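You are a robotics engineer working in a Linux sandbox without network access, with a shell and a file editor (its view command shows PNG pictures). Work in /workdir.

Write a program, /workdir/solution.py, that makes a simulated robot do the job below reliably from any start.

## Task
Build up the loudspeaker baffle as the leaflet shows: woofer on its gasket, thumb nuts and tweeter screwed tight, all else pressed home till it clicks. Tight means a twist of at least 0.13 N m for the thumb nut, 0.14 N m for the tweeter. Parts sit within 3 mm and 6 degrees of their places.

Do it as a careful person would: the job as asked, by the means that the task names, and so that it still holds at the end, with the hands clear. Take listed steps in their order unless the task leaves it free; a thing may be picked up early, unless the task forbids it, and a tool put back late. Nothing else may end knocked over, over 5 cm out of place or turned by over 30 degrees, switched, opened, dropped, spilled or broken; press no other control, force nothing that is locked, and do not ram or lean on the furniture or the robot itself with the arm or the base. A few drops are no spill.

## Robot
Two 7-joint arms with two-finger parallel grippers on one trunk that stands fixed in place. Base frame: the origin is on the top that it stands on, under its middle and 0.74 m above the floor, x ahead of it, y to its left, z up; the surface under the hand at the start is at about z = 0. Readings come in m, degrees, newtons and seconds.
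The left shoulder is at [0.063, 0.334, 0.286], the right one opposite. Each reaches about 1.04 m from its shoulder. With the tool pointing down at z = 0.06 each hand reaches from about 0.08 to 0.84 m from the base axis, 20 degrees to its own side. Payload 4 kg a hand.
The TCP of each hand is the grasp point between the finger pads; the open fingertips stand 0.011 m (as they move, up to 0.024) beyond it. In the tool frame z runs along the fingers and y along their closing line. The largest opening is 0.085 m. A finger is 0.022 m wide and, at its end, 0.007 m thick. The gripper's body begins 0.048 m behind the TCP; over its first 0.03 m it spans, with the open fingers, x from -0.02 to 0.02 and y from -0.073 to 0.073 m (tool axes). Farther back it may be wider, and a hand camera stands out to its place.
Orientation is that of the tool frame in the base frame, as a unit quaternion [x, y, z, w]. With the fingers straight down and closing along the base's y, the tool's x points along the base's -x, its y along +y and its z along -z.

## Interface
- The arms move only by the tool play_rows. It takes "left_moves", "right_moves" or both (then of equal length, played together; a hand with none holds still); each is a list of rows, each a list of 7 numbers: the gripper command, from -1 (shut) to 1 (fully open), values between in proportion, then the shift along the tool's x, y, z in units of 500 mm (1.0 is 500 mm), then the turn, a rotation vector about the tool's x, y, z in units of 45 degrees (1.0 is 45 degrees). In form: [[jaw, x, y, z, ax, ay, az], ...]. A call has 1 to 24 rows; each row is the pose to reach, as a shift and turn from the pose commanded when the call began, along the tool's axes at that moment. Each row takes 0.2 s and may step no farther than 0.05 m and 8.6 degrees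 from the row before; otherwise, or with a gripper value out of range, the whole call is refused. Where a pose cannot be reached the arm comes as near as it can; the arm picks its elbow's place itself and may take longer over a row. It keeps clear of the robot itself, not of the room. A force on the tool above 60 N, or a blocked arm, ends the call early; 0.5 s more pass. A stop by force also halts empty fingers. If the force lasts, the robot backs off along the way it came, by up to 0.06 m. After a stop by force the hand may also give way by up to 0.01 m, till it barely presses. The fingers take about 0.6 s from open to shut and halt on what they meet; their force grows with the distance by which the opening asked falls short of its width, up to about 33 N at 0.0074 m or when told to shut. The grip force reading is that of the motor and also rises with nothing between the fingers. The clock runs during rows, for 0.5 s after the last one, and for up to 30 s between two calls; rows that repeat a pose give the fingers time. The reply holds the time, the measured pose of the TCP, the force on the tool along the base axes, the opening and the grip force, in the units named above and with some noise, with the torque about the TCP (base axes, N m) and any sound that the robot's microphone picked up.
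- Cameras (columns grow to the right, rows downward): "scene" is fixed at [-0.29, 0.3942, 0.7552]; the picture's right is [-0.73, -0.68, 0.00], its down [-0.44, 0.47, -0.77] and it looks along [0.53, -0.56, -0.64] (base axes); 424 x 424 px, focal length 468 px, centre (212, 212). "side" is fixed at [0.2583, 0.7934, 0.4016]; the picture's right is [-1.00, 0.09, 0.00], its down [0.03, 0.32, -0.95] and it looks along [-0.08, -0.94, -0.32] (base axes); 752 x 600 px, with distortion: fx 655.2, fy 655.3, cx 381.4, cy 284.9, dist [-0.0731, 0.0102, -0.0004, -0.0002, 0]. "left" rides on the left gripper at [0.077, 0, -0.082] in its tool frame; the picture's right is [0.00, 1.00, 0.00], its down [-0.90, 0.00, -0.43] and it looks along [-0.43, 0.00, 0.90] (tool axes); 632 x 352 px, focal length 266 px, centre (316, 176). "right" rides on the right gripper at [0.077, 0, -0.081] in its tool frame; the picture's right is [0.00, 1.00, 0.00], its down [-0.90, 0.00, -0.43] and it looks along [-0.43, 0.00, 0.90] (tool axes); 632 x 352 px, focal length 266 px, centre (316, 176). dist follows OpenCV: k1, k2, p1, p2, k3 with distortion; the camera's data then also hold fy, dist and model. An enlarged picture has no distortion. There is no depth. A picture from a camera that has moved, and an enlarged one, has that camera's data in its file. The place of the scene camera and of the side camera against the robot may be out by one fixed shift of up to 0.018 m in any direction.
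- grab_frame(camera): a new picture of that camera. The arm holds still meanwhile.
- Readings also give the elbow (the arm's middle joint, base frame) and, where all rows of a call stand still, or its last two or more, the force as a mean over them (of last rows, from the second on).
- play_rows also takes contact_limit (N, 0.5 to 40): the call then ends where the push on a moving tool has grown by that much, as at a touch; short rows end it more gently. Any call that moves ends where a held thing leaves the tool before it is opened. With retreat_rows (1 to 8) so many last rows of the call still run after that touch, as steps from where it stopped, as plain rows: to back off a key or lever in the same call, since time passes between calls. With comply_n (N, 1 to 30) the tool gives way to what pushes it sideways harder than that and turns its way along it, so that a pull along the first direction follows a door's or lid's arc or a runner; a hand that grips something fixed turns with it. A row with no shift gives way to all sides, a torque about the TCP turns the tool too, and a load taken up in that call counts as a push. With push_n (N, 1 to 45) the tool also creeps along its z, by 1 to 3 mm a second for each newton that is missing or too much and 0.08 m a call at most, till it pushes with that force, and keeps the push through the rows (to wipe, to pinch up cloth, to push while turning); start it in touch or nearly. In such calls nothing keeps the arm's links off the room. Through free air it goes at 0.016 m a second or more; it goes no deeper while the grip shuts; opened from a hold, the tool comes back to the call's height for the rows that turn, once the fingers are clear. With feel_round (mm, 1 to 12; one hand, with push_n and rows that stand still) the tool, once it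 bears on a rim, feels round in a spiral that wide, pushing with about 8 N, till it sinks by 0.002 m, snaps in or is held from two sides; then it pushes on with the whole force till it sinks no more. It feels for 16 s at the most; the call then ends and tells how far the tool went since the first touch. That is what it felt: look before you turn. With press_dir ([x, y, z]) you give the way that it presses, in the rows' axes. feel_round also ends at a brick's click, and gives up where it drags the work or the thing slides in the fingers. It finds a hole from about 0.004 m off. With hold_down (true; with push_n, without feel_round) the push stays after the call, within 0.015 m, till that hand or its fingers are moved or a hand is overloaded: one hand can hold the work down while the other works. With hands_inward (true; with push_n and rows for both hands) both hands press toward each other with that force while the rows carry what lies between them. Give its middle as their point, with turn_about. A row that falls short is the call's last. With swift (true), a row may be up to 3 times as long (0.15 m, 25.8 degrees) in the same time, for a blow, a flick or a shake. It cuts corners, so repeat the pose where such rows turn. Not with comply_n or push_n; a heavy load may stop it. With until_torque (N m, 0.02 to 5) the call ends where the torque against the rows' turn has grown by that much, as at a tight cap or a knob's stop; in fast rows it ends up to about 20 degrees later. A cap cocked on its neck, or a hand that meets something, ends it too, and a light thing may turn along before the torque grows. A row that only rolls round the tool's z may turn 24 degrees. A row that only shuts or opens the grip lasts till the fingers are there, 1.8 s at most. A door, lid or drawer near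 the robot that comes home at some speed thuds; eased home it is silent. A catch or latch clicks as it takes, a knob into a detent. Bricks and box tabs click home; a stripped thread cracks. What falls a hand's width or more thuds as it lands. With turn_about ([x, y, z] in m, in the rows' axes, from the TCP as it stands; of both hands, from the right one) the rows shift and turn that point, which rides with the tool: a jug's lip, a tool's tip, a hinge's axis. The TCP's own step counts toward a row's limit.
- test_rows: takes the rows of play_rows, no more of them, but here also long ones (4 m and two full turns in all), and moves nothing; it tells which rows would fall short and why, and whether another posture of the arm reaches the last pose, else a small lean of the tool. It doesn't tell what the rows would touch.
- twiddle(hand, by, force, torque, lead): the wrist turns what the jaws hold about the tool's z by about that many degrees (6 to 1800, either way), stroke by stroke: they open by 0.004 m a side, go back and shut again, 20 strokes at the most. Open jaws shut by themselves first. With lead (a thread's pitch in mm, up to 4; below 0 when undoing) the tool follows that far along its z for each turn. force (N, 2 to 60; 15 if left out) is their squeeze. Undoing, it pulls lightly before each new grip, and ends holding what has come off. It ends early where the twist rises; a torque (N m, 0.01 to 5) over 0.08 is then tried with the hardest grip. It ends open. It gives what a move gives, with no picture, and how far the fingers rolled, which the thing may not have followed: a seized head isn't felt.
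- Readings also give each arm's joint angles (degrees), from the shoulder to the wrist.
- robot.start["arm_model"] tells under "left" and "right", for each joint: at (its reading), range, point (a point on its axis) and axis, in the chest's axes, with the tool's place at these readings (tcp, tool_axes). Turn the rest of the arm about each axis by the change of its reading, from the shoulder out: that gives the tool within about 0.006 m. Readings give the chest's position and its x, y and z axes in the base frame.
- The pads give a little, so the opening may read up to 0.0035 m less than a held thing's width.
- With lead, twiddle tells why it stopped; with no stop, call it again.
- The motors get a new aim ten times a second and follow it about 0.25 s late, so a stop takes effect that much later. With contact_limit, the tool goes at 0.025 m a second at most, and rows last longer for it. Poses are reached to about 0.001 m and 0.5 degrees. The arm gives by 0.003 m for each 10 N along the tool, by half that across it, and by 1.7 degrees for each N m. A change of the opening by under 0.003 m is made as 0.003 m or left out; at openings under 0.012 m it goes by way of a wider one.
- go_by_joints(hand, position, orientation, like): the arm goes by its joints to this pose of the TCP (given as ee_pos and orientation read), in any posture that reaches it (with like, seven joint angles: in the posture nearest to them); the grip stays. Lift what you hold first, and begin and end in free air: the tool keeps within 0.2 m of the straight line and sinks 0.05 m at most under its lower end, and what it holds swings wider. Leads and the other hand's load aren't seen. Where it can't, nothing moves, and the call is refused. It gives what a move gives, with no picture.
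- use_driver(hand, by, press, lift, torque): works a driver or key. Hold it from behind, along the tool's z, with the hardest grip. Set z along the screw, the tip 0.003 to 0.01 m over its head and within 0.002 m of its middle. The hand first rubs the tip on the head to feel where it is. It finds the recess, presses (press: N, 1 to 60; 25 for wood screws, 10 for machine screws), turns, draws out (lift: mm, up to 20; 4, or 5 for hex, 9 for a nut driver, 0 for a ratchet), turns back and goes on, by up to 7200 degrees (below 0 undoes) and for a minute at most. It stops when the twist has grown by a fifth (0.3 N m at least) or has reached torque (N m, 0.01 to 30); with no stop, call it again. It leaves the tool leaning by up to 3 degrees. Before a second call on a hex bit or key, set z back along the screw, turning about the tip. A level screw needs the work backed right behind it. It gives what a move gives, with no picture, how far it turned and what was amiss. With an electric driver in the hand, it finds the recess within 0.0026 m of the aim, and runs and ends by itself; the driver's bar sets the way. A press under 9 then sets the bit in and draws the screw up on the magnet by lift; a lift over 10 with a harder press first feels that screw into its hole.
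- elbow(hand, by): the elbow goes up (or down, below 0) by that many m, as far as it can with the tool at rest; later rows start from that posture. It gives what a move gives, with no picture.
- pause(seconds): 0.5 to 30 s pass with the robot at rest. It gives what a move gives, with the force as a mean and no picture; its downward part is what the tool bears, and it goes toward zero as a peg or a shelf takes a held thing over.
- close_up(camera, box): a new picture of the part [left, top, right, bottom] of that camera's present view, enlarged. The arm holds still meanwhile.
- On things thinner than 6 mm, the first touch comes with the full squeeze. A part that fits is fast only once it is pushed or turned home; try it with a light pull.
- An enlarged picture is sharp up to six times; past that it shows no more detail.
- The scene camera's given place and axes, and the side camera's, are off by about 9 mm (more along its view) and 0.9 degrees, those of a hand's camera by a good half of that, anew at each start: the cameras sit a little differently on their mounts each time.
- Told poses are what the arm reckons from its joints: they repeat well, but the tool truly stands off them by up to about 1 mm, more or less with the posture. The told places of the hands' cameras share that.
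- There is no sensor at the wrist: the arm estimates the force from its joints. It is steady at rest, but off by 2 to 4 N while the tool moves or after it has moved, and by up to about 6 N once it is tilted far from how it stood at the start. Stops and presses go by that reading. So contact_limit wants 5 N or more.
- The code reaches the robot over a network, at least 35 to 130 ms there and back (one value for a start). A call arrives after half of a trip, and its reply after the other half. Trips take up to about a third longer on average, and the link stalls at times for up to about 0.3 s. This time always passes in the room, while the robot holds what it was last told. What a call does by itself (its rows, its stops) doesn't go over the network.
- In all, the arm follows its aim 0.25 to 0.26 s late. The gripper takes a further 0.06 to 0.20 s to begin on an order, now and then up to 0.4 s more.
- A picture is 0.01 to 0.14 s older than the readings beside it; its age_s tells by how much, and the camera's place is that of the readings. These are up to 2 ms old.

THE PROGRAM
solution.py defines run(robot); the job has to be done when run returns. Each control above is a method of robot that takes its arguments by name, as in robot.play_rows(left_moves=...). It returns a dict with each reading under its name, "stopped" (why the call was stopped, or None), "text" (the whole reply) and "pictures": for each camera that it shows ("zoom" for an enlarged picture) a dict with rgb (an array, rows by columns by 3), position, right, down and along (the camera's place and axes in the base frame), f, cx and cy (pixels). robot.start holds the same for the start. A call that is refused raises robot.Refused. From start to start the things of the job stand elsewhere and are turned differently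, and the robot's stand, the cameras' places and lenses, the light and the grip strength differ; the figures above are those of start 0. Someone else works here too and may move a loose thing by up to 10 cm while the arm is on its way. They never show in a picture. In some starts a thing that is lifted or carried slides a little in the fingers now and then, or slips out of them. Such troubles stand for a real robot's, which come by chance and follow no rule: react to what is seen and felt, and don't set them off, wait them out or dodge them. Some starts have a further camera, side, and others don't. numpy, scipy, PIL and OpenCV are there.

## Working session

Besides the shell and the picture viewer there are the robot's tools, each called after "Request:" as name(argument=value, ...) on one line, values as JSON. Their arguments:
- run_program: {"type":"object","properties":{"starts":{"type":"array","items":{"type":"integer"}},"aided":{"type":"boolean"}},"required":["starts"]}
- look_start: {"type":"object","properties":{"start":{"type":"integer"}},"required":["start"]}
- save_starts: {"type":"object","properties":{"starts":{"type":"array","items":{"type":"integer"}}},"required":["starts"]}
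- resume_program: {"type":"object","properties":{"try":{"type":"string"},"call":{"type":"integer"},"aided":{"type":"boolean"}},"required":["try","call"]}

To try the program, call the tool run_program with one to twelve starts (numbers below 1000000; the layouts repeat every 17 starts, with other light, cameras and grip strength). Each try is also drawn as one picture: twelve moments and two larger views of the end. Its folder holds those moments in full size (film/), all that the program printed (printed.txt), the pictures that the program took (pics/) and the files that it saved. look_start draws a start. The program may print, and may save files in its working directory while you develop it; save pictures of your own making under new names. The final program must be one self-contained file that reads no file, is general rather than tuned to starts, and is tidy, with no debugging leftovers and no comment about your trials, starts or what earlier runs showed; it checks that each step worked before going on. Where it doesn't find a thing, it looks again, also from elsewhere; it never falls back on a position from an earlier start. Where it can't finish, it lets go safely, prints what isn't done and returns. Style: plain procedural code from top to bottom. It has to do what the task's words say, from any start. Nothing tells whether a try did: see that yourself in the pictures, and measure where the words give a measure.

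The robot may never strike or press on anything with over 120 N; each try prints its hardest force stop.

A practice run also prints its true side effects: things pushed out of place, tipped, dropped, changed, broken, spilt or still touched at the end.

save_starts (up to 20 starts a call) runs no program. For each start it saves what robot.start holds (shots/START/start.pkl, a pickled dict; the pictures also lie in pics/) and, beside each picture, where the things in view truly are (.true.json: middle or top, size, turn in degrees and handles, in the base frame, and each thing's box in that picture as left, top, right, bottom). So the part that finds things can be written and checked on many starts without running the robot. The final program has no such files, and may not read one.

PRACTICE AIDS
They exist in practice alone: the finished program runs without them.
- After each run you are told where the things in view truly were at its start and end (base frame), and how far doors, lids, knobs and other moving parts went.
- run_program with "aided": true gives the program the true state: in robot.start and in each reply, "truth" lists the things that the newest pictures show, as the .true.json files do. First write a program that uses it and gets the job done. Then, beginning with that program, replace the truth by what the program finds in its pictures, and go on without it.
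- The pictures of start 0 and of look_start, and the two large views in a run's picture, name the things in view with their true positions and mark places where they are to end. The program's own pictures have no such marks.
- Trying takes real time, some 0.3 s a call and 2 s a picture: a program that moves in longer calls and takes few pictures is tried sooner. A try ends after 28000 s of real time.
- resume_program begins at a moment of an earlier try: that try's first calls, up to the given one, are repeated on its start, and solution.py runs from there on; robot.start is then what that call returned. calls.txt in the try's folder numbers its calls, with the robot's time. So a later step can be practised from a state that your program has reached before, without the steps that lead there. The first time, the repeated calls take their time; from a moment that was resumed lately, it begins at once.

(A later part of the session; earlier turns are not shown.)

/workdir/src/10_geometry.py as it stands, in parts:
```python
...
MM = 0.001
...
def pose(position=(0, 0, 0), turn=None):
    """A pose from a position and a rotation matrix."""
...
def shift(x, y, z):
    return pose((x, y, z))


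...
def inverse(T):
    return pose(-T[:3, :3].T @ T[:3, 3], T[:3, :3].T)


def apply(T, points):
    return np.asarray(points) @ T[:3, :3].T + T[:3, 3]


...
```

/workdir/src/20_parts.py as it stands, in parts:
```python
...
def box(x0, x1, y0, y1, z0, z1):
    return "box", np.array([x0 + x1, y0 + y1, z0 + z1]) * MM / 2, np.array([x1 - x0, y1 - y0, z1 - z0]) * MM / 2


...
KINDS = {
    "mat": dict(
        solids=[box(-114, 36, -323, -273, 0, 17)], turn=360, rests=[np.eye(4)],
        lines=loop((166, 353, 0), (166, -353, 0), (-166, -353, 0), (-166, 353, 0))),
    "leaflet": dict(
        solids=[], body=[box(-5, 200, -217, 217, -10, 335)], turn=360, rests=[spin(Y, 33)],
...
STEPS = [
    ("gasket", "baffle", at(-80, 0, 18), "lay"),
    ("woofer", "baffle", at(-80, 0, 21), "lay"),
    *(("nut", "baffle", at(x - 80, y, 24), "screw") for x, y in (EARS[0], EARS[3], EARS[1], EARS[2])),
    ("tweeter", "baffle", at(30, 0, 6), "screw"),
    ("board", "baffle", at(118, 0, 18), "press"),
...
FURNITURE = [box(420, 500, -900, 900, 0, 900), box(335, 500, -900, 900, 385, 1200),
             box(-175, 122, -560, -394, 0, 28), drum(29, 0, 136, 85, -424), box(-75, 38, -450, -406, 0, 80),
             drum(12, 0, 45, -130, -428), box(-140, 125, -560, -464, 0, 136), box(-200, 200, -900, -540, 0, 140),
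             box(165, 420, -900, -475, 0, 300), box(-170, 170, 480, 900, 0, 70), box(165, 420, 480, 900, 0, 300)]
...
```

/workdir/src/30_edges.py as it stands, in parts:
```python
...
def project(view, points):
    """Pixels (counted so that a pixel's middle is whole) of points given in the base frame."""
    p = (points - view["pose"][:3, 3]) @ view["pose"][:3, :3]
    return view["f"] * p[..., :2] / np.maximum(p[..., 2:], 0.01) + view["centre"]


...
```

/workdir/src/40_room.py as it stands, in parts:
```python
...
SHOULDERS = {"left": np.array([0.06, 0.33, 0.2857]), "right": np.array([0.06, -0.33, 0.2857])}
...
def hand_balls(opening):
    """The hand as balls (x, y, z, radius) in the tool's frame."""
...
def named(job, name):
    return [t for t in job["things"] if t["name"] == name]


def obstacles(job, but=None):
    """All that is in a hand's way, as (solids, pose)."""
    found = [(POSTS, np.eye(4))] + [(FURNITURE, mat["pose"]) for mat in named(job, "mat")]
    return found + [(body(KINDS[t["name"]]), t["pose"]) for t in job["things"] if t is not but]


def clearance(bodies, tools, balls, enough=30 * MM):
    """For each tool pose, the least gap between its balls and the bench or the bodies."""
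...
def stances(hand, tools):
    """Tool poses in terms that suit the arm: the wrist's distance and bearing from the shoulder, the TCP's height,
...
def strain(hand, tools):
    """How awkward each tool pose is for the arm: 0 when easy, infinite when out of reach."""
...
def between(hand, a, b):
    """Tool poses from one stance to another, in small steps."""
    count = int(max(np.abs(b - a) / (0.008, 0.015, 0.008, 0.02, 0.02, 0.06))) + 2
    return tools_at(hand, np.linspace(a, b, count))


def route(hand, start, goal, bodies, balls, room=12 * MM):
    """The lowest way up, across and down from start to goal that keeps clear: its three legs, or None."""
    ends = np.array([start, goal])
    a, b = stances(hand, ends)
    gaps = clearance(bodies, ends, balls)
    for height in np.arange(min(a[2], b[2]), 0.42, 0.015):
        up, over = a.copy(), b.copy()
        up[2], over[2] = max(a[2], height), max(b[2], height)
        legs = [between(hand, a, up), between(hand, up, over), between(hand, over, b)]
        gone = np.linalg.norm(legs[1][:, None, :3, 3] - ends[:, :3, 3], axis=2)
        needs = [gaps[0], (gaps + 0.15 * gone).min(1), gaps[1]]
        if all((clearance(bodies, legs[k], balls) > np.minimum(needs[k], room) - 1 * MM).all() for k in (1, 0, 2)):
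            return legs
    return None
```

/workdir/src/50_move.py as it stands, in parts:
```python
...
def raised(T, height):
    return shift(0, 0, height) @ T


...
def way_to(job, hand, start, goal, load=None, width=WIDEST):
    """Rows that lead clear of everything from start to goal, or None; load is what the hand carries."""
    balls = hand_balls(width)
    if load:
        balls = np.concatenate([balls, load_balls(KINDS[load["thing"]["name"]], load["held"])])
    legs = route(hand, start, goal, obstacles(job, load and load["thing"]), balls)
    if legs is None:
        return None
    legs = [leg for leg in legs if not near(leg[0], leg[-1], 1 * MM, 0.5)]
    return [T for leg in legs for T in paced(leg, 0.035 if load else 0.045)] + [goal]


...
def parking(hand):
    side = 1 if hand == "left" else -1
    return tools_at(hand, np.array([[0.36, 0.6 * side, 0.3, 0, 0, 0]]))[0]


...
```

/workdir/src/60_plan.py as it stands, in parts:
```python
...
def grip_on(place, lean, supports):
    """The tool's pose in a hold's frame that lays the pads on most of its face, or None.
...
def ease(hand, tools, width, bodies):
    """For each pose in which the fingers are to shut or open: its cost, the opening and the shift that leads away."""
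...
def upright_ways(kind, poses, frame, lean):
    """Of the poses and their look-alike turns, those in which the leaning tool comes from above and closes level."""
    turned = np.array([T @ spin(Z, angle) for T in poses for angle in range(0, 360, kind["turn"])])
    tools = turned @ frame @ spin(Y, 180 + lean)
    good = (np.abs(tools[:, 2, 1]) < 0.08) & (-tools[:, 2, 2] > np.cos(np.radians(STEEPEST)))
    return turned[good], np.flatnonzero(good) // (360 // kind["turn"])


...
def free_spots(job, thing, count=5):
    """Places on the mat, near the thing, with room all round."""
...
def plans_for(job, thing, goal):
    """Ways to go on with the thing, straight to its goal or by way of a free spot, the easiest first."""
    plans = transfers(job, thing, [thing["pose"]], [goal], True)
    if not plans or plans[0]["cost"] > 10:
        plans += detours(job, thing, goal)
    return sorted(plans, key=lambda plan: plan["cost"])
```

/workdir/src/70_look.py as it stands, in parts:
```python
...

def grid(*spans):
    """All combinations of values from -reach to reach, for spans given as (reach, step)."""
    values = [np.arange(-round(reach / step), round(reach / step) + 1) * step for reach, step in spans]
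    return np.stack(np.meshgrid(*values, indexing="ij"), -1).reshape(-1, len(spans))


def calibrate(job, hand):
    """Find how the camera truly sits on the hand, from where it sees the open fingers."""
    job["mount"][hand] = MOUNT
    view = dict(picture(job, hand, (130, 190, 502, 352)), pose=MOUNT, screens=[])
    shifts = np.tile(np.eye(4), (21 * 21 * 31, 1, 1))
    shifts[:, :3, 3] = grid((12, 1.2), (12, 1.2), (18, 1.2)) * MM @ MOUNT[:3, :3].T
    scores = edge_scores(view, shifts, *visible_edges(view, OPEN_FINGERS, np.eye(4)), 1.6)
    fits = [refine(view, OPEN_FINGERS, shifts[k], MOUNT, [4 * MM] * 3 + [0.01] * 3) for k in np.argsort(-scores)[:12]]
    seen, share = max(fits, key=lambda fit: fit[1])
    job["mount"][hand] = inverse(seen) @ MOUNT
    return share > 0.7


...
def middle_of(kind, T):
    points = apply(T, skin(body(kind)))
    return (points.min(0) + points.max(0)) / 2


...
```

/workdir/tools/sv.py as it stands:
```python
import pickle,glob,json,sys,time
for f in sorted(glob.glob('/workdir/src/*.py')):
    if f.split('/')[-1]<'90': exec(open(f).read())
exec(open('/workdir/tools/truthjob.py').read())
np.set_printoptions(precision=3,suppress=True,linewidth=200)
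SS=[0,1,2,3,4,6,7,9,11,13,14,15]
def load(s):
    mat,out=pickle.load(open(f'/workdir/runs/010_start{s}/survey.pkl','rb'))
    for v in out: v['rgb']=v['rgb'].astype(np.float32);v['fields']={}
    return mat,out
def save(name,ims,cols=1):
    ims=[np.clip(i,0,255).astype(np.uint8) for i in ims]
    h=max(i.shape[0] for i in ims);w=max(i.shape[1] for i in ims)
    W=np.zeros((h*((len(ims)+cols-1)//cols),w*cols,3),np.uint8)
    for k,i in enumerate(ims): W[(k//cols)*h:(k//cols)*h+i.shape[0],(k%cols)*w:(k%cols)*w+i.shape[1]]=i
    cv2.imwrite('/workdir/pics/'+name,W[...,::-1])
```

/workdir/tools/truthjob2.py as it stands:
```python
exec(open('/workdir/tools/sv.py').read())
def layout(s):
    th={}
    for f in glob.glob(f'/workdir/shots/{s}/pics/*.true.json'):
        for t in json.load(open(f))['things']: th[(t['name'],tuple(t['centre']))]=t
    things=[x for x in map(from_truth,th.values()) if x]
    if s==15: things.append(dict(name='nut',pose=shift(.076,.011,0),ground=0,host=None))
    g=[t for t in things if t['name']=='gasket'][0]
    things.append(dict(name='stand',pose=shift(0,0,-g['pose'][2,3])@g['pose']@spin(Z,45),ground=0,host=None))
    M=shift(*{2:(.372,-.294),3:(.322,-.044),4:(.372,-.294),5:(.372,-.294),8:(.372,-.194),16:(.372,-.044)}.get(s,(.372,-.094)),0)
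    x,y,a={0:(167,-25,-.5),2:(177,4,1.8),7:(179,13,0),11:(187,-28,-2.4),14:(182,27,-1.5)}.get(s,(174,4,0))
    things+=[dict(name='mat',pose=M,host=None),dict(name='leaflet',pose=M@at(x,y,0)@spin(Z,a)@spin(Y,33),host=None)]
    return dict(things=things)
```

```bash
cd /workdir && cat > /tmp/b.py <<'E'
import sys
S=int(sys.argv[1]);name=sys.argv[2]
exec(open('/workdir/tools/truthjob2.py').read())
def tilt(T): return int(round(np.degrees(np.arccos(np.clip(-T[2,2],-1,1)))))*(1 if T[2,0]>0 else -1)
job=layout(S)
for nm,host,place,how in STEPS:
    c=[t for t in job['things'] if t['name']==nm and not t['host']]
    if not c: continue
    th=c[0];goal=[t for t in job['things'] if t['name']==host][0]['pose']@place
    if nm==name:
        P=plans_for(job,th,goal)
        print(nm,th['pose'][:3,3],th['pose'][2,:3],len(P))
        for q in P[:4]:
            a=pose(q['taking'][1])@q['start']@q['grip'];b=raised(q['end'],KINDS[nm]['entry']+.01)@q['grip']
            print('  ',q['hand'],round(q['cost'],1),q['final'],tilt(a),tilt(b),np.round(stances(q['hand'],a[None])[0],2),bool(way_to(job,q['hand'],parking(q['hand']),a)),bool(way_to(job,q['hand'],a,b,dict(thing=th,held=inverse(q['grip'])),q['width'])))
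    th['pose']=goal;th['host']=1
E
python /tmp/b.py 0 nut & python /tmp/b.py 15 tube; wait
```

```text
tube [ 0.446 -0.406  0.019] [-0.999  0.    -0.047] 2
   right 6.5 True -33 60 [ 0.65 -0.14  0.07 -0.05  0.57  0.09] False False
   right 6.7 True -33 60 [ 0.65 -0.14  0.07 -0.05  0.57  0.09] False False
tube [ 0.282 -0.293  0.019] [-0.999  0.    -0.047] 6
   right 3.9 True -33 60 [ 0.46  0.08  0.07  0.05  0.57 -0.08] True True
   right 4.5 True -33 60 [ 0.46  0.08  0.07  0.05  0.57 -0.08] True True
   right 4.9 True -48 45 [ 0.52  0.07  0.07  0.06  0.83 -0.07] True True
   right 5.3 True -48 45 [ 0.52  0.07  0.07  0.06  0.83 -0.07] True True
nut [0.098 0.074 0.   ] [0. 0. 1.] 36
   right 1.6 True -15 -15 [ 0.45  1.32  0.08  0.22  0.15 -0.97] True True
   right 2.0 True 15 15 [0.45 1.32 0.08 0.22 0.15 2.17] True True
   right 2.0 True -15 -15 [ 0.45  1.32  0.08  0.22  0.15 -0.97] True True
   right 2.1 True -15 -15 [ 0.45  1.32  0.08  0.22  0.15 -0.97] True True
nut [0.235 0.023 0.   ] [0. 0. 1.] 42
   left 0.8 True 0 0 [ 0.35 -1.05  0.07 -0.    0.    0.08] True True
   right 0.8 True 0 0 [ 0.39  1.11  0.07  0.    0.   -1.04] True True
   right 0.8 True 0 0 [ 0.39  1.11  0.07  0.    0.   -1.56] True True
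   right 0.8 True 0 0 [ 0.39  1.11  0.07 -0.   -0.    1.84] True True
nut [0.076 0.018 0.   ] [0. 0. 1.] 12
   left 5.6 True 45 45 [ 0.36 -0.74  0.06 -0.66  0.42 -2.14] True False
   left 5.8 True 45 45 [ 0.3  -0.65  0.06 -0.72  0.31 -1.97] True False
   left 5.9 True 45 45 [ 0.42 -0.85  0.06 -0.59  0.52 -2.29] True False
   right 6.3 True 45 45 [0.44 0.9  0.06 0.62 0.49 2.24] True False
nut [ 0.248 -0.22   0.   ] [0. 0. 1.] 39
   left 0.8 True 0 0 [ 0.58 -1.24  0.07  0.    0.   -1.46] True True
   left 0.8 True 0 0 [ 0.58 -1.24  0.07 -0.    0.    1.42] True True
   left 0.9 True 0 0 [ 0.58 -1.24  0.07  0.    0.   -0.94] True True
   left 1.0 True 15 15 [ 0.58 -1.11  0.08 -0.26  0.01 -1.6 ] True True
```

```bash
cd /workdir && python - <<'E'
import re
p='src/40_room.py';s=open(p).read()
s=s.replace('''def route(hand, start, goal, bodies, balls, room=12 * MM):''','''def way_out(hand, tool, bodies, balls, room=12 * MM):
    """A short clear move from the pose to one with free air over it, or None."""
    need = min(clearance(bodies, tool[None], balls)[0], room) - 1 * MM
    for step in sorted(grid((0.12, 0.04), (0.12, 0.04)), key=np.linalg.norm):
        aside = shift(*step, 0.1 * np.linalg.norm(step)) @ tool
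        a, b, c = stances(hand, np.array([tool, aside, shift(0, 0, max(0.22 - aside[2, 3], 0)) @ aside]))
        leg = between(hand, a, b)
        way = np.concatenate([leg, between(hand, b, c)])
        if np.isfinite(strain(hand, way)).all() and (clearance(bodies, way, balls) > need).all():
            return leg
    return None


def route(hand, start, goal, bodies, balls, room=12 * MM):''')
open(p,'w').write(s)
p='src/70_look.py';s=open(p).read()
g=s[s.index('def grid('):s.index('def calibrate')]
s=s.replace(g,'');open(p,'w').write(s)
p='src/10_geometry.py';s=open(p).read()
s=s.rstrip()+'\n\n\n'+g.rstrip()+'\n\n';open(p,'w').write(s)
p='src/50_move.py';s=open(p).read()
s=s.replace('''    legs = route(hand, start, goal, obstacles(job, load and load["thing"]), balls)
    if legs is None:
        return None
''','''    bodies = obstacles(job, load and load["thing"])
    legs = route(hand, start, goal, bodies, balls)
    if legs is None:
        first, last = (way_out(hand, T, bodies, balls) for T in (start, goal))
        legs = None if first is None or last is None else route(hand, first[-1], last[-1], bodies, balls)
        if legs is None:
            return None
        legs = [first, *legs, last[::-1]]
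''')
open(p,'w').write(s)
E
cat > /tmp/c.py <<'E'
import sys
S=int(sys.argv[1]);name=sys.argv[2]
exec(open('/workdir/tools/truthjob2.py').read())
job=layout(S)
mat=named(job,'mat')[0]['pose']
for nm,host,place,how in STEPS:
    c=[t for t in job['things'] if t['name']==nm and not t['host']]
    if not c: continue
    th=c[0];goal=[t for t in job['things'] if t['name']==host][0]['pose']@place
    if nm==name:
        kind=KINDS[nm];print(S,nm,'mat',apply(inverse(mat),th['pose'][:3,3]),'z',th['pose'][:3,2],'spots',np.round(free_spots(job,th),2).tolist())
        place=kind['holds'][0];bodies=obstacles(job,th)
        names=['posts','furn']+[t['name'] for t in job['things'] if t is not th]
        for lean in range(-180,180,15):
            starts,_=upright_ways(kind,[th['pose']],place['frame'],lean)
            if not len(starts): continue
            grip,cover=grip_on(place,lean,[(starts[0]@place['frame'],1.2*MM)])
            if grip is None: continue
            tools=starts@place['frame']@grip
            for T in tools[:2]:
                bl=[(n,k,round(1000*clearance([([so],b[1])],T[None],hand_balls(place['width']+.008))[0])) for n,b in zip(names,bodies) for k,so in enumerate(b[0])]
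                bench=clearance([],T[None],hand_balls(place['width']+.008))[0]
                print('  ',lean,T[:3,2].round(1),[round(float(strain(h,T[None])[0]),1) for h in SHOULDERS],[round(float(ease(h,T[None],place['width'],bodies)[0][0]),1) for h in SHOULDERS],'bench %.0f'%(bench*1000),[b for b in bl if b[2]<min(bench*1000-0.6,3)])
    th['pose']=goal;th['host']=1
E
python /tmp/c.py 1 resistor; python /tmp/c.py 6 resistor; python /tmp/c.py 14 'treble capacitor';python /tmp/c.py 4 resistor
```

```text
1 resistor mat [-0.22  -0.175  0.004] z [ 0.342 -0.94   0.   ] spots [[0.18, -0.26, 0.0], [0.18, -0.18, 0.0], [0.18, -0.1, 0.0], [0.24, -0.3, 0.0], [0.18, -0.34, 0.0]]
   -150 [ 0.3 -0.8 -0.5] [1.7, 0.0] [inf, inf] bench -28 []
   -135 [ 0.2 -0.7 -0.7] [1.8, 1.1] [12.1, 11.3] bench 2 [('posts', 1, 1)]
   -120 [ 0.2 -0.5 -0.9] [2.0, inf] [inf, inf] bench 3 [('posts', 1, -7)]
   -105 [ 0.1 -0.2 -1. ] [inf, inf] [inf, inf] bench 3 [('posts', 1, -18)]
   -90 [-0. -0. -1.] [inf, inf] [inf, inf] bench 3 [('posts', 1, -27)]
   -75 [-0.1  0.2 -1. ] [inf, inf] [inf, inf] bench 3 [('posts', 1, -29)]
   -60 [-0.2  0.5 -0.9] [inf, inf] [inf, inf] bench 3 [('posts', 1, -26)]
   -45 [-0.2  0.7 -0.7] [inf, inf] [inf, inf] bench 2 [('posts', 1, -18)]
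   -30 [-0.3  0.8 -0.5] [inf, 1.8] [inf, inf] bench 2 [('posts', 1, -14), ('furn', 6, -9)]
   30 [-0.3  0.8 -0.5] [inf, 0.2] [inf, inf] bench -28 []
   45 [-0.2  0.7 -0.7] [inf, inf] [inf, inf] bench 2 [('posts', 1, -18)]
   60 [-0.2  0.5 -0.9] [inf, inf] [inf, inf] bench 3 [('posts', 1, -26)]
   75 [-0.1  0.2 -1. ] [0.2, inf] [inf, inf] bench 3 [('posts', 1, -29)]
   90 [-0. -0. -1.] [0.0, inf] [inf, inf] bench 3 [('posts', 1, -27)]
   105 [ 0.1 -0.2 -1. ] [0.0, inf] [inf, inf] bench 3 [('posts', 1, -18)]
   120 [ 0.2 -0.5 -0.9] [0.0, inf] [inf, inf] bench 3 [('posts', 1, -7)]
   135 [ 0.2 -0.7 -0.7] [0.0, 2.6] [10.2, 12.9] bench 2 [('posts', 1, 1)]
   150 [ 0.3 -0.8 -0.5] [0.0, 1.7] [inf, inf] bench 2 [('posts', 3, -4), ('posts', 4, -6)]
6 resistor mat [-0.05  -0.359  0.005] z [ 0.974 -0.225  0.   ] spots [[0.22, -0.3, 0.0], [0.18, -0.24, 0.0], [0.2, -0.16, 0.0], [0.46, -0.4, 0.0], [0.32, -0.3, 0.0]]
   -150 [ 0.8 -0.2 -0.5] [inf, inf] [inf, inf] bench -28 [('posts', 1, -55)]
   -135 [ 0.7 -0.2 -0.7] [inf, inf] [inf, inf] bench 2 [('posts', 1, -30), ('furn', 2, -1), ('furn', 4, -1)]
   -120 [ 0.5 -0.1 -0.9] [inf, inf] [inf, inf] bench 3 [('furn', 2, 0), ('furn', 4, -12)]
   -105 [ 0.3 -0.1 -1. ] [inf, inf] [inf, inf] bench 3 [('furn', 2, 0), ('furn', 4, -16)]
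   -90 [ 0. -0. -1.] [inf, inf] [inf, inf] bench 3 [('furn', 2, 0), ('furn', 4, -19)]
   -75 [-0.3  0.1 -1. ] [inf, inf] [inf, inf] bench 3 [('furn', 2, 0), ('furn', 4, -22)]
   -60 [-0.5  0.1 -0.9] [inf, inf] [inf, inf] bench 3 [('furn', 2, -3), ('furn', 3, 0), ('furn', 4, -25)]
   -45 [-0.7  0.2 -0.7] [inf, inf] [inf, inf] bench 2 [('furn', 2, -8), ('furn', 3, -36), ('furn', 4, -33)]
   -30 [-0.8  0.2 -0.5] [inf, inf] [inf, inf] bench 2 [('furn', 2, -16), ('furn', 3, -38), ('furn', 4, -34), ('furn', 8, -4)]
   30 [-0.8  0.2 -0.5] [inf, 0.0] [inf, inf] bench -28 [('furn', 3, -38), ('furn', 4, -34)]
   45 [-0.7  0.2 -0.7] [inf, 0.0] [inf, inf] bench 2 [('furn', 2, -19), ('furn', 3, -36), ('furn', 4, -33)]
   60 [-0.5  0.1 -0.9] [inf, 0.0] [inf, inf] bench 3 [('furn', 2, -3), ('furn', 3, -43), ('furn', 4, -25)]
   75 [-0.3  0.1 -1. ] [inf, 0.0] [inf, inf] bench 3 [('furn', 2, 0), ('furn', 3, -13), ('furn', 4, -22)]
   90 [-0. -0. -1.] [inf, 0.2] [inf, inf] bench 3 [('furn', 2, 0), ('furn', 4, -19)]
   105 [ 0.3 -0.1 -1. ] [inf, inf] [inf, inf] bench 3 [('furn', 2, 0), ('furn', 4, -16)]
   120 [ 0.5 -0.1 -0.9] [inf, inf] [inf, inf] bench 3 [('furn', 2, 0), ('furn', 4, -12)]
   135 [ 0.7 -0.2 -0.7] [inf, inf] [inf, inf] bench 2 [('posts', 1, -30), ('furn', 2, -1), ('furn', 4, -1)]
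   150 [ 0.8 -0.2 -0.5] [inf, inf] [inf, inf] bench 2 [('posts', 1, -55), ('furn', 2, -6), ('furn', 5, 1), ('mat', 0, -2)]
14 treble capacitor mat [ 0.05  -0.278  0.005] z [-0.225  0.974  0.   ] spots [[0.22, -0.3, 0.0], [0.38, -0.3, 0.0], [0.2, -0.22, 0.0], [0.3, -0.3, 0.0], [0.2, -0.14, 0.0]]
   -150 [-0.2  0.8 -0.5] [inf, 0.0] [inf, inf] bench -27 [('furn', 3, -68), ('furn', 6, -40)]
   -135 [-0.2  0.7 -0.7] [inf, 0.0] [inf, inf] bench 2 [('furn', 2, -20), ('furn', 3, -48), ('furn', 4, -3), ('mat', 0, -10)]
   -120 [-0.1  0.5 -0.9] [inf, 0.0] [inf, inf] bench 2 [('furn', 3, -27), ('mat', 0, -9)]
   -105 [-0.1  0.3 -1. ] [inf, 0.0] [inf, inf] bench 2 [('furn', 3, -2), ('mat', 0, -10)]
   -90 [ 0.  0. -1.] [inf, 0.0] [inf, inf] bench 2 [('mat', 0, -9)]
   -75 [ 0.1 -0.3 -1. ] [0.3, 0.0] [inf, inf] bench 2 [('mat', 0, -10)]
   -60 [ 0.1 -0.5 -0.9] [0.0, 0.0] [inf, inf] bench 2 [('mat', 0, -7)]
   -45 [ 0.2 -0.7 -0.7] [0.0, 0.0] [inf, inf] bench 2 [('tube', 1, 1), ('mat', 0, -7)]
   -30 [ 0.2 -0.8 -0.5] [0.0, 0.1] [inf, inf] bench 2 [('baffle', 0, -6), ('tube', 0, -8), ('tube', 1, -4), ('board', 0, -9), ('mat', 0, -7)]
   30 [ 0.2 -0.8 -0.5] [1.6, 0.0] [inf, inf] bench -27 []
   45 [ 0.2 -0.7 -0.7] [1.7, 0.0] [inf, inf] bench 2 [('baffle', 0, -12), ('tube', 1, 1), ('board', 0, -19), ('mat', 0, -7)]
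   60 [ 0.1 -0.5 -0.9] [1.8, 0.0] [inf, inf] bench 2 [('mat', 0, -7)]
   75 [ 0.1 -0.3 -1. ] [2.2, 0.0] [inf, inf] bench 2 [('mat', 0, -10)]
   90 [ 0.  0. -1.] [inf, 0.0] [inf, inf] bench 2 [('mat', 0, -9)]
   105 [-0.1  0.3 -1. ] [inf, 0.2] [inf, inf] bench 2 [('mat', 0, -10)]
   120 [-0.1  0.5 -0.9] [inf, 0.4] [inf, inf] bench 2 [('mat', 0, -9)]
   135 [-0.2  0.7 -0.7] [inf, 0.6] [inf, inf] bench 2 [('furn', 3, -37), ('mat', 0, -10)]
   150 [-0.2  0.8 -0.5] [inf, 0.7] [inf, inf] bench 2 [('furn', 2, -8), ('furn', 3, -68), ('furn', 4, -2), ('furn', 6, -40), ('furn', 7, -17), ('furn', 8, -1), ('mat', 0, -8)]
4 resistor mat [-0.053 -0.356  0.004] z [-0.242 -0.97   0.   ] spots [[0.18, -0.6, 0.0], [0.48, -0.6, 0.0], [0.28, -0.5, 0.0], [0.46, -0.52, 0.0], [0.26, -0.28, 0.0]]
   -150 [-0.2 -0.8 -0.5] [inf, 0.0] [inf, inf] bench -28 []
   -135 [-0.2 -0.7 -0.7] [inf, 0.0] [inf, 0.1] bench 2 []
   -120 [-0.1 -0.5 -0.9] [inf, 0.0] [inf, 0.1] bench 3 []
   -105 [-0.1 -0.3 -1. ] [inf, 0.1] [inf, 0.2] bench 3 []
   -90 [-0. -0. -1.] [inf, 0.4] [inf, 0.4] bench 3 []
   -75 [ 0.1  0.3 -1. ] [inf, 0.6] [inf, inf] bench 3 [('furn', 4, -4)]
   -60 [ 0.1  0.5 -0.9] [inf, 0.8] [inf, inf] bench 3 [('furn', 2, 0), ('furn', 4, -19), ('furn', 6, -14)]
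   -45 [ 0.2  0.7 -0.7] [inf, 1.0] [inf, inf] bench 2 [('furn', 2, -4), ('furn', 4, -32), ('furn', 6, -46), ('furn', 7, -4)]
   -30 [ 0.2  0.8 -0.5] [inf, 1.2] [inf, inf] bench 2 [('furn', 2, -19), ('furn', 4, -36), ('furn', 5, -6), ('furn', 6, -75), ('furn', 7, -46)]
   30 [ 0.2  0.8 -0.5] [inf, 0.1] [inf, inf] bench -28 [('furn', 4, -36), ('furn', 6, -75), ('furn', 7, -46)]
   45 [ 0.2  0.7 -0.7] [inf, 0.0] [inf, inf] bench 2 [('furn', 2, -23), ('furn', 4, -32), ('furn', 6, -70), ('furn', 7, -4)]
   60 [ 0.1  0.5 -0.9] [inf, 0.0] [inf, inf] bench 3 [('furn', 2, 0), ('furn', 4, -19), ('furn', 6, -46)]
   75 [ 0.1  0.3 -1. ] [inf, 0.0] [inf, inf] bench 3 [('furn', 4, -4), ('furn', 6, -28)]
   90 [-0.  0. -1.] [inf, 0.0] [inf, inf] bench 3 [('furn', 6, -3)]
   105 [-0.1 -0.3 -1. ] [inf, 0.0] [inf, 0.1] bench 3 []
   120 [-0.1 -0.5 -0.9] [inf, 0.0] [inf, 0.1] bench 3 []
   135 [-0.2 -0.7 -0.7] [inf, 0.0] [inf, 0.1] bench 2 []
   150 [-0.2 -0.8 -0.5] [inf, 0.0] [inf, inf] bench 2 [('mat', 0, -3)]
```

```bash
cd /workdir && python /tmp/c.py 1 tube | cut -c1-250; python /tmp/c.py 4 tube | cut -c1-250;python /tmp/c.py 5 resistor | cut -c1-250; cat > /tmp/d.py <<'E'
exec(open('/workdir/tools/sv.py').read())
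ims=[]
for s,p in ((14,(0.421,-0.366,0)),(6,(0.326,-0.454,0)),(1,(0.64,-0.371,0)),(4,(0.606,-0.57,0)),(1,(0.153,-0.273,0)),(4,(0.318,-0.654,0))):
    mat,V=load(s)
    best=min(V,key=lambda v:np.linalg.norm(project(v,np.array(p))-np.array(v['rgb'].shape[1::-1])/2)/v['f']-v['f']/1000)
    u=project(best,np.array(p));M=np.array([[1.6,0,200-1.6*u[0]],[0,1.6,170-1.6*u[1]]])
    ims.append(cv2.warpAffine(best['rgb'],M,(400,340),flags=cv2.INTER_CUBIC))
save('a.png',ims,3)
E
python /tmp/d.py
```

```text
1 tube mat [ 0.229 -0.268  0.019] z [ 0.973 -0.225 -0.047] spots [[0.48, -0.36, 0.0], [0.18, -0.22, 0.0], [0.18, -0.14, 0.0], [0.18, -0.06, 0.0], [0.2, -0.3, 0.0]]
   -150 [ 0.8 -0.2 -0.5] [inf, 2.0] [inf, inf] bench -22 []
   -135 [ 0.7 -0.2 -0.7] [inf, inf] [inf, inf] bench 2 [('leaflet', 0, -16)]
   -120 [ 0.4 -0.1 -0.9] [inf, inf] [inf, inf] bench 3 [('leaflet', 0, -13)]
   -105 [ 0.2 -0.  -1. ] [inf, inf] [inf, inf] bench 7 [('leaflet', 0, -8)]
   -90 [-0.  0. -1.] [inf, inf] [inf, inf] bench 8 [('furn', 1, -2), ('leaflet', 0, -4)]
   -75 [-0.3  0.1 -1. ] [inf, inf] [inf, inf] bench 6 [('furn', 0, -21), ('leaflet', 0, 1)]
   -60 [-0.5  0.1 -0.8] [inf, inf] [inf, inf] bench 2 [('furn', 0, -94)]
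   -45 [-0.7  0.2 -0.7] [inf, inf] [inf, inf] bench 2 [('furn', 0, -76)]
   45 [-0.7  0.2 -0.7] [inf, inf] [inf, inf] bench 0 [('furn', 0, -76)]
   60 [-0.5  0.1 -0.8] [inf, inf] [inf, inf] bench 2 [('furn', 0, -94)]
   75 [-0.3  0.1 -1. ] [inf, 0.3] [inf, inf] bench 6 [('furn', 0, -21), ('leaflet', 0, 1)]
   90 [-0.  0. -1.] [inf, 0.0] [inf, inf] bench 8 [('furn', 1, -2), ('leaflet', 0, -4)]
   105 [ 0.2 -0.  -1. ] [inf, 0.0] [inf, inf] bench 7 [('leaflet', 0, -8)]
   120 [ 0.4 -0.1 -0.9] [inf, 0.0] [inf, inf] bench 3 [('leaflet', 0, -13)]
   135 [ 0.7 -0.2 -0.7] [inf, 0.0] [inf, inf] bench 2 [('leaflet', 0, -16)]
   150 [ 0.8 -0.2 -0.5] [inf, 0.0] [inf, inf] bench 2 [('leaflet', 0, -18)]
1 tube mat [ 0.134 -0.104  0.   ] z [0. 0. 1.] spots [[0.18, -0.2, 0.0], [0.18, -0.12, 0.0], [0.18, -0.04, 0.0], [0.44, 0.18, 0.0], [0.18, 0.04, 0.0]]
   -60 [ 0.2 -0.8 -0.5] [0.7, 0.0] [0.9, 0.2] bench 19 []
   -60 [ 0.4 -0.8 -0.5] [1.8, 0.0] [inf, inf] bench 19 [('baffle', 0, 1), ('nut', 0, 0), ('nut', 1, 1), ('tube', 0, -5), ('tube', 1, 2)]
   -45 [ 0.2 -0.7 -0.7] [0.8, 0.0] [0.8, 0.0] bench 30 []
   -45 [ 0.3 -0.6 -0.7] [1.9, 0.0] [inf, inf] bench 30 [('tube', 0, -3)]
   -30 [ 0.1 -0.5 -0.9] [1.0, 0.0] [1.0, 0.0] bench 30 []
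   -30 [ 0.2 -0.4 -0.9] [inf, 0.0] [inf, inf] bench 30 [('tube', 0, -3)]
   -15 [ 0.1 -0.3 -1. ] [1.2, 0.0] [1.2, 0.0] bench 30 []
   -15 [ 0.1 -0.2 -1. ] [inf, 0.0] [inf, 0.0] bench 30 []
   0 [ 0. -0. -1.] [1.6, 0.0] [1.8, 0.0] bench 30 []
   0 [ 0. -0. -1.] [inf, 0.0] [inf, 0.0] bench 30 []
   15 [-0.1  0.3 -1. ] [inf, 0.0] [inf, 0.0] bench 30 []
   15 [-0.1  0.2 -1. ] [inf, 0.1] [inf, 0.1] bench 30 []
   30 [-0.1  0.5 -0.9] [inf, 0.0] [inf, 0.0] bench 30 []
   30 [-0.2  0.4 -0.9] [inf, 0.2] [inf, 0.2] bench 30 []
   45 [-0.2  0.7 -0.7] [inf, 0.1] [inf, 0.1] bench 30 []
   45 [-0.3  0.6 -0.7] [inf, 0.3] [inf, 0.3] bench 30 []
   60 [-0.2  0.8 -0.5] [inf, 0.2] [inf, 0.3] bench 30 []
   60 [-0.4  0.8 -0.5] [inf, 0.4] [inf, inf] bench 30 [('leaflet', 0, -4)]
4 tube mat [ 0.265 -0.301  0.019] z [-0.787  0.615 -0.047] spots [[0.48, -0.6, 0.0], [0.2, -0.48, 0.0], [0.24, -0.24, 0.0], [0.46, -0.52, 0.0], [0.44, -0.04, 0.0]]
   -150 [-0.7  0.5 -0.5] [inf, inf] [inf, inf] bench -22 [('furn', 0, -63)]
   -135 [-0.5  0.4 -0.7] [inf, inf] [inf, inf] bench 2 [('furn', 0, -23)]
   -120 [-0.4  0.3 -0.9] [inf, 2.1] [inf, inf] bench 3 []
   -105 [-0.2  0.1 -1. ] [inf, 0.0] [inf, inf] bench 7 [('leaflet', 0, -4)]
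   -90 [ 0. -0. -1.] [inf, 0.0] [inf, inf] bench 8 [('leaflet', 0, -17)]
   -75 [ 0.2 -0.2 -1. ] [inf, 0.0] [inf, inf] bench 6 [('leaflet', 0, -21)]
   -60 [ 0.4 -0.3 -0.8] [inf, 0.0] [inf, inf] bench 2 [('leaflet', 0, -21)]
   -45 [ 0.6 -0.5 -0.7] [inf, 0.0] [inf, inf] bench 2 [('leaflet', 0, -26)]
   45 [ 0.6 -0.5 -0.7] [inf, 1.4] [inf, inf] bench 0 [('baffle', 0, -9), ('small coil', 1, -2), ('leaflet', 0, -26)]
   60 [ 0.4 -0.3 -0.8] [inf, 1.6] [inf, inf] bench 2 [('leaflet', 0, -21)]
   75 [ 0.2 -0.2 -1. ] [inf, 1.8] [inf, inf] bench 6 [('leaflet', 0, -21)]
   90 [ 0. -0. -1.] [inf, 2.0] [inf, inf] bench 8 [('leaflet', 0, -17)]
   105 [-0.2  0.1 -1. ] [inf, inf] [inf, inf] bench 7 [('leaflet', 0, -4)]
   120 [-0.4  0.3 -0.9] [inf, inf] [inf, inf] bench 3 []
   135 [-0.5  0.4 -0.7] [inf, inf] [inf, inf] bench 2 [('furn', 0, -23)]
   150 [-0.7  0.5 -0.5] [inf, inf] [inf, inf] bench 2 [('furn', 0, -63), ('furn', 8, -7)]
4 tube mat [-0.17  -0.058  0.019] z [ 0.856 -0.514 -0.047] spots [[0.22, -0.34, 0.0], [0.2, -0.42, 0.0], [0.22, -0.26, 0.0], [0.18, -0.2, 0.0], [0.18, -0.5, 0.0]]
   -150 [ 0.7 -0.4 -0.5] [0.1, inf] [inf, inf] bench -22 [('posts', 1, -51)]
   -135 [ 0.6 -0.3 -0.7] [0.2, inf] [inf, inf] bench 2 [('posts', 1, -59)]
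   -120 [ 0.4 -0.2 -0.9] [0.3, inf] [inf, inf] bench 3 [('posts', 1, -47)]
   -105 [ 0.2 -0.1 -1. ] [0.6, inf] [0.7, inf] bench 7 []
   -90 [-0.  0. -1.] [inf, inf] [inf, inf] bench 8 []
   -75 [-0.3  0.2 -1. ] [inf, inf] [inf, inf] bench 6 []
   -60 [-0.5  0.3 -0.8] [inf, inf] [inf, inf] bench 2 []
   -45 [-0.6  0.4 -0.7] [inf, inf] [inf, inf] bench 2 [('large coil', 1, -4), ('large coil', 2, -2)]
   45 [-0.6  0.4 -0.7] [inf, 0.0] [inf, inf] bench 0 [('baffle', 0, -18), ('baffle', 2, -4), ('board', 0, -16), ('large coil', 1, -2), ('bass capacitor', 0, -7)]
   60 [-0.5  0.3 -0.8] [inf, 0.0] [inf, inf] bench 2 [('large coil', 1, -6), ('large coil', 2, -5)]
   75 [-0.3  0.2 -1. ] [inf, 0.2] [inf, 0.2] bench 6 []
   90 [-0.  0. -1.] [inf, inf] [inf, inf] bench 8 []
   105 [ 0.2 -0.1 -1. ] [0.1, inf] [0.2, inf] bench 7 []
   120 [ 0.4 -0.2 -0.9] [0.0, inf] [inf, inf] bench 3 [('posts', 1, -47)]
   135 [ 0.6 -0.3 -0.7] [0.0, inf] [inf, inf] bench 2 [('posts', 1, -59)]
   150 [ 0.7 -0.4 -0.5] [0.0, inf] [inf, inf] bench 2 [('posts', 1, -51)]
5 resistor mat [ 0.    -0.334  0.005] z [-0.309 -0.951  0.   ] spots [[0.48, -0.6, 0.0], [0.46, -0.52, 0.0], [0.18, -0.6, 0.0], [0.22, -0.5, 0.0], [0.38, -0.5, 0.0]]
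   -150 [-0.3 -0.8 -0.5] [inf, 0.0] [inf, inf] bench -28 []
   -135 [-0.2 -0.7 -0.7] [inf, 0.0] [inf, inf] bench 2 [('mat', 0, -3)]
   -120 [-0.2 -0.5 -0.9] [inf, 0.0] [inf, inf] bench 3 [('mat', 0, -3)]
   -105 [-0.1 -0.2 -1. ] [inf, 0.0] [inf, inf] bench 3 [('mat', 0, -2)]
   -90 [-0. -0. -1.] [inf, 0.1] [inf, inf] bench 3 [('mat', 0, -1)]
   -75 [ 0.1  0.2 -1. ] [inf, 0.3] [inf, inf] bench 3 [('furn', 4, 0), ('mat', 0, -3)]
   -60 [ 0.2  0.5 -0.9] [inf, 0.5] [inf, inf] bench 3 [('furn', 4, -19), ('mat', 0, -3)]
   -45 [ 0.2  0.7 -0.7] [inf, 0.7] [inf, inf] bench 2 [('furn', 4, -32), ('furn', 6, -38), ('mat', 0, -1)]
   -30 [ 0.3  0.8 -0.5] [inf, 0.8] [inf, inf] bench 2 [('furn', 2, -19), ('furn', 4, -48), ('furn', 6, -68), ('furn', 7, -44), ('mat', 0, 0)]
   30 [ 0.3  0.8 -0.5] [inf, 0.0] [inf, inf] bench -28 [('furn', 4, -48), ('furn', 6, -68), ('furn', 7, -44)]
   45 [ 0.2  0.7 -0.7] [inf, 0.0] [inf, inf] bench 2 [('furn', 2, -23), ('furn', 4, -23), ('furn', 6, -55), ('mat', 0, -1)]
   60 [ 0.2  0.5 -0.9] [inf, 0.0] [inf, inf] bench 3 [('furn', 4, -18), ('furn', 6, -35), ('mat', 0, -3)]
   75 [ 0.1  0.2 -1. ] [inf, 0.0] [inf, inf] bench 3 [('furn', 4, -14), ('furn', 6, -5), ('mat', 0, -3)]
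   90 [-0.  0. -1.] [inf, 0.0] [inf, inf] bench 3 [('mat', 0, -1)]
   105 [-0.1 -0.2 -1. ] [inf, 0.0] [inf, inf] bench 3 [('mat', 0, -2)]
   120 [-0.2 -0.5 -0.9] [inf, 0.0] [inf, inf] bench 3 [('mat', 0, -3)]
   135 [-0.2 -0.7 -0.7] [inf, 0.0] [inf, inf] bench 2 [('mat', 0, -3)]
   150 [-0.3 -0.8 -0.5] [inf, 0.0] [inf, inf] bench 2 [('mat', 0, -5)]
```

View /workdir/pics/a.png

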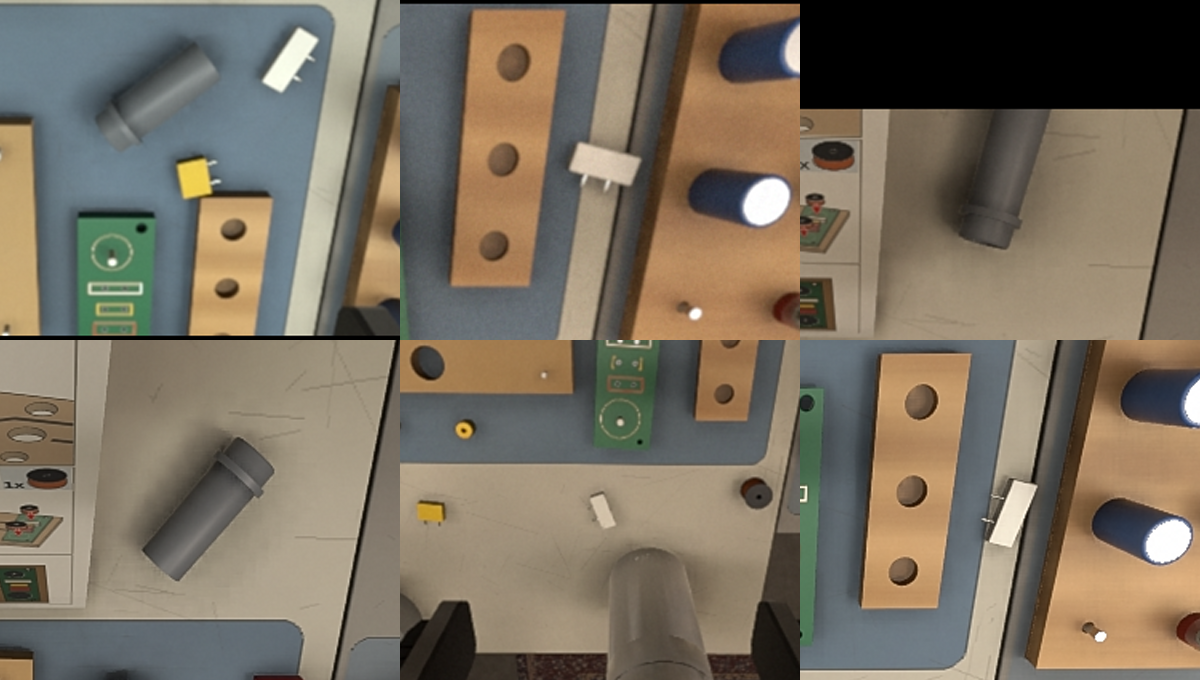

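```bash
cd /workdir && cat > /tmp/e.py <<'E'
exec(open('/workdir/tools/truthjob2.py').read())
im=np.full((1000,800,3),255,np.uint8)
def px(p): return (int(400-p[1]*1000*0.8),int(450-p[0]*1000*0.8))
col={'nut':(200,150,0),'tube':(0,0,0),'resistor':(0,160,160),'treble capacitor':(255,0,255),'bass capacitor':(255,0,0),'large coil':(0,0,255),'small coil':(80,140,255),'tweeter':(0,200,0),'woofer':(120,120,120),'gasket':(150,75,0),'board':(0,100,0),'baffle':(255,128,0)}
for s in range(17):
    job=layout(s);M=named(job,'mat')[0]['pose']
    out=[]
    for t in job['things']:
        if t['name'] in col:
            k=KINDS[t['name']];p=apply(inverse(M),middle_of(k,t['pose']))
            cv2.circle(im,px(p),4 if t['name'] not in('woofer','gasket','baffle','board') else 8,col[t['name']],-1 if t['name'] not in('woofer','gasket','baffle','board') else 1)
            if t['name'] in ('nut','tweeter','large coil','small coil','woofer','board','gasket') and t['pose'][2,2]<0.99: out.append((t['name'],t['pose'][2,2]))
    if out: print(s,out)
for so in FURNITURE+KINDS['mat']['solids']+[box(-166,166,-353,353,0,1),box(174,350,-210,210,0,1)]:
    cv2.rectangle(im,px(so[1]-so[2]),px(so[1]+so[2]),(100,100,100))
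save('a.png',[im[100:800]])
E
python /tmp/e.py
```

```text
(no output)
```

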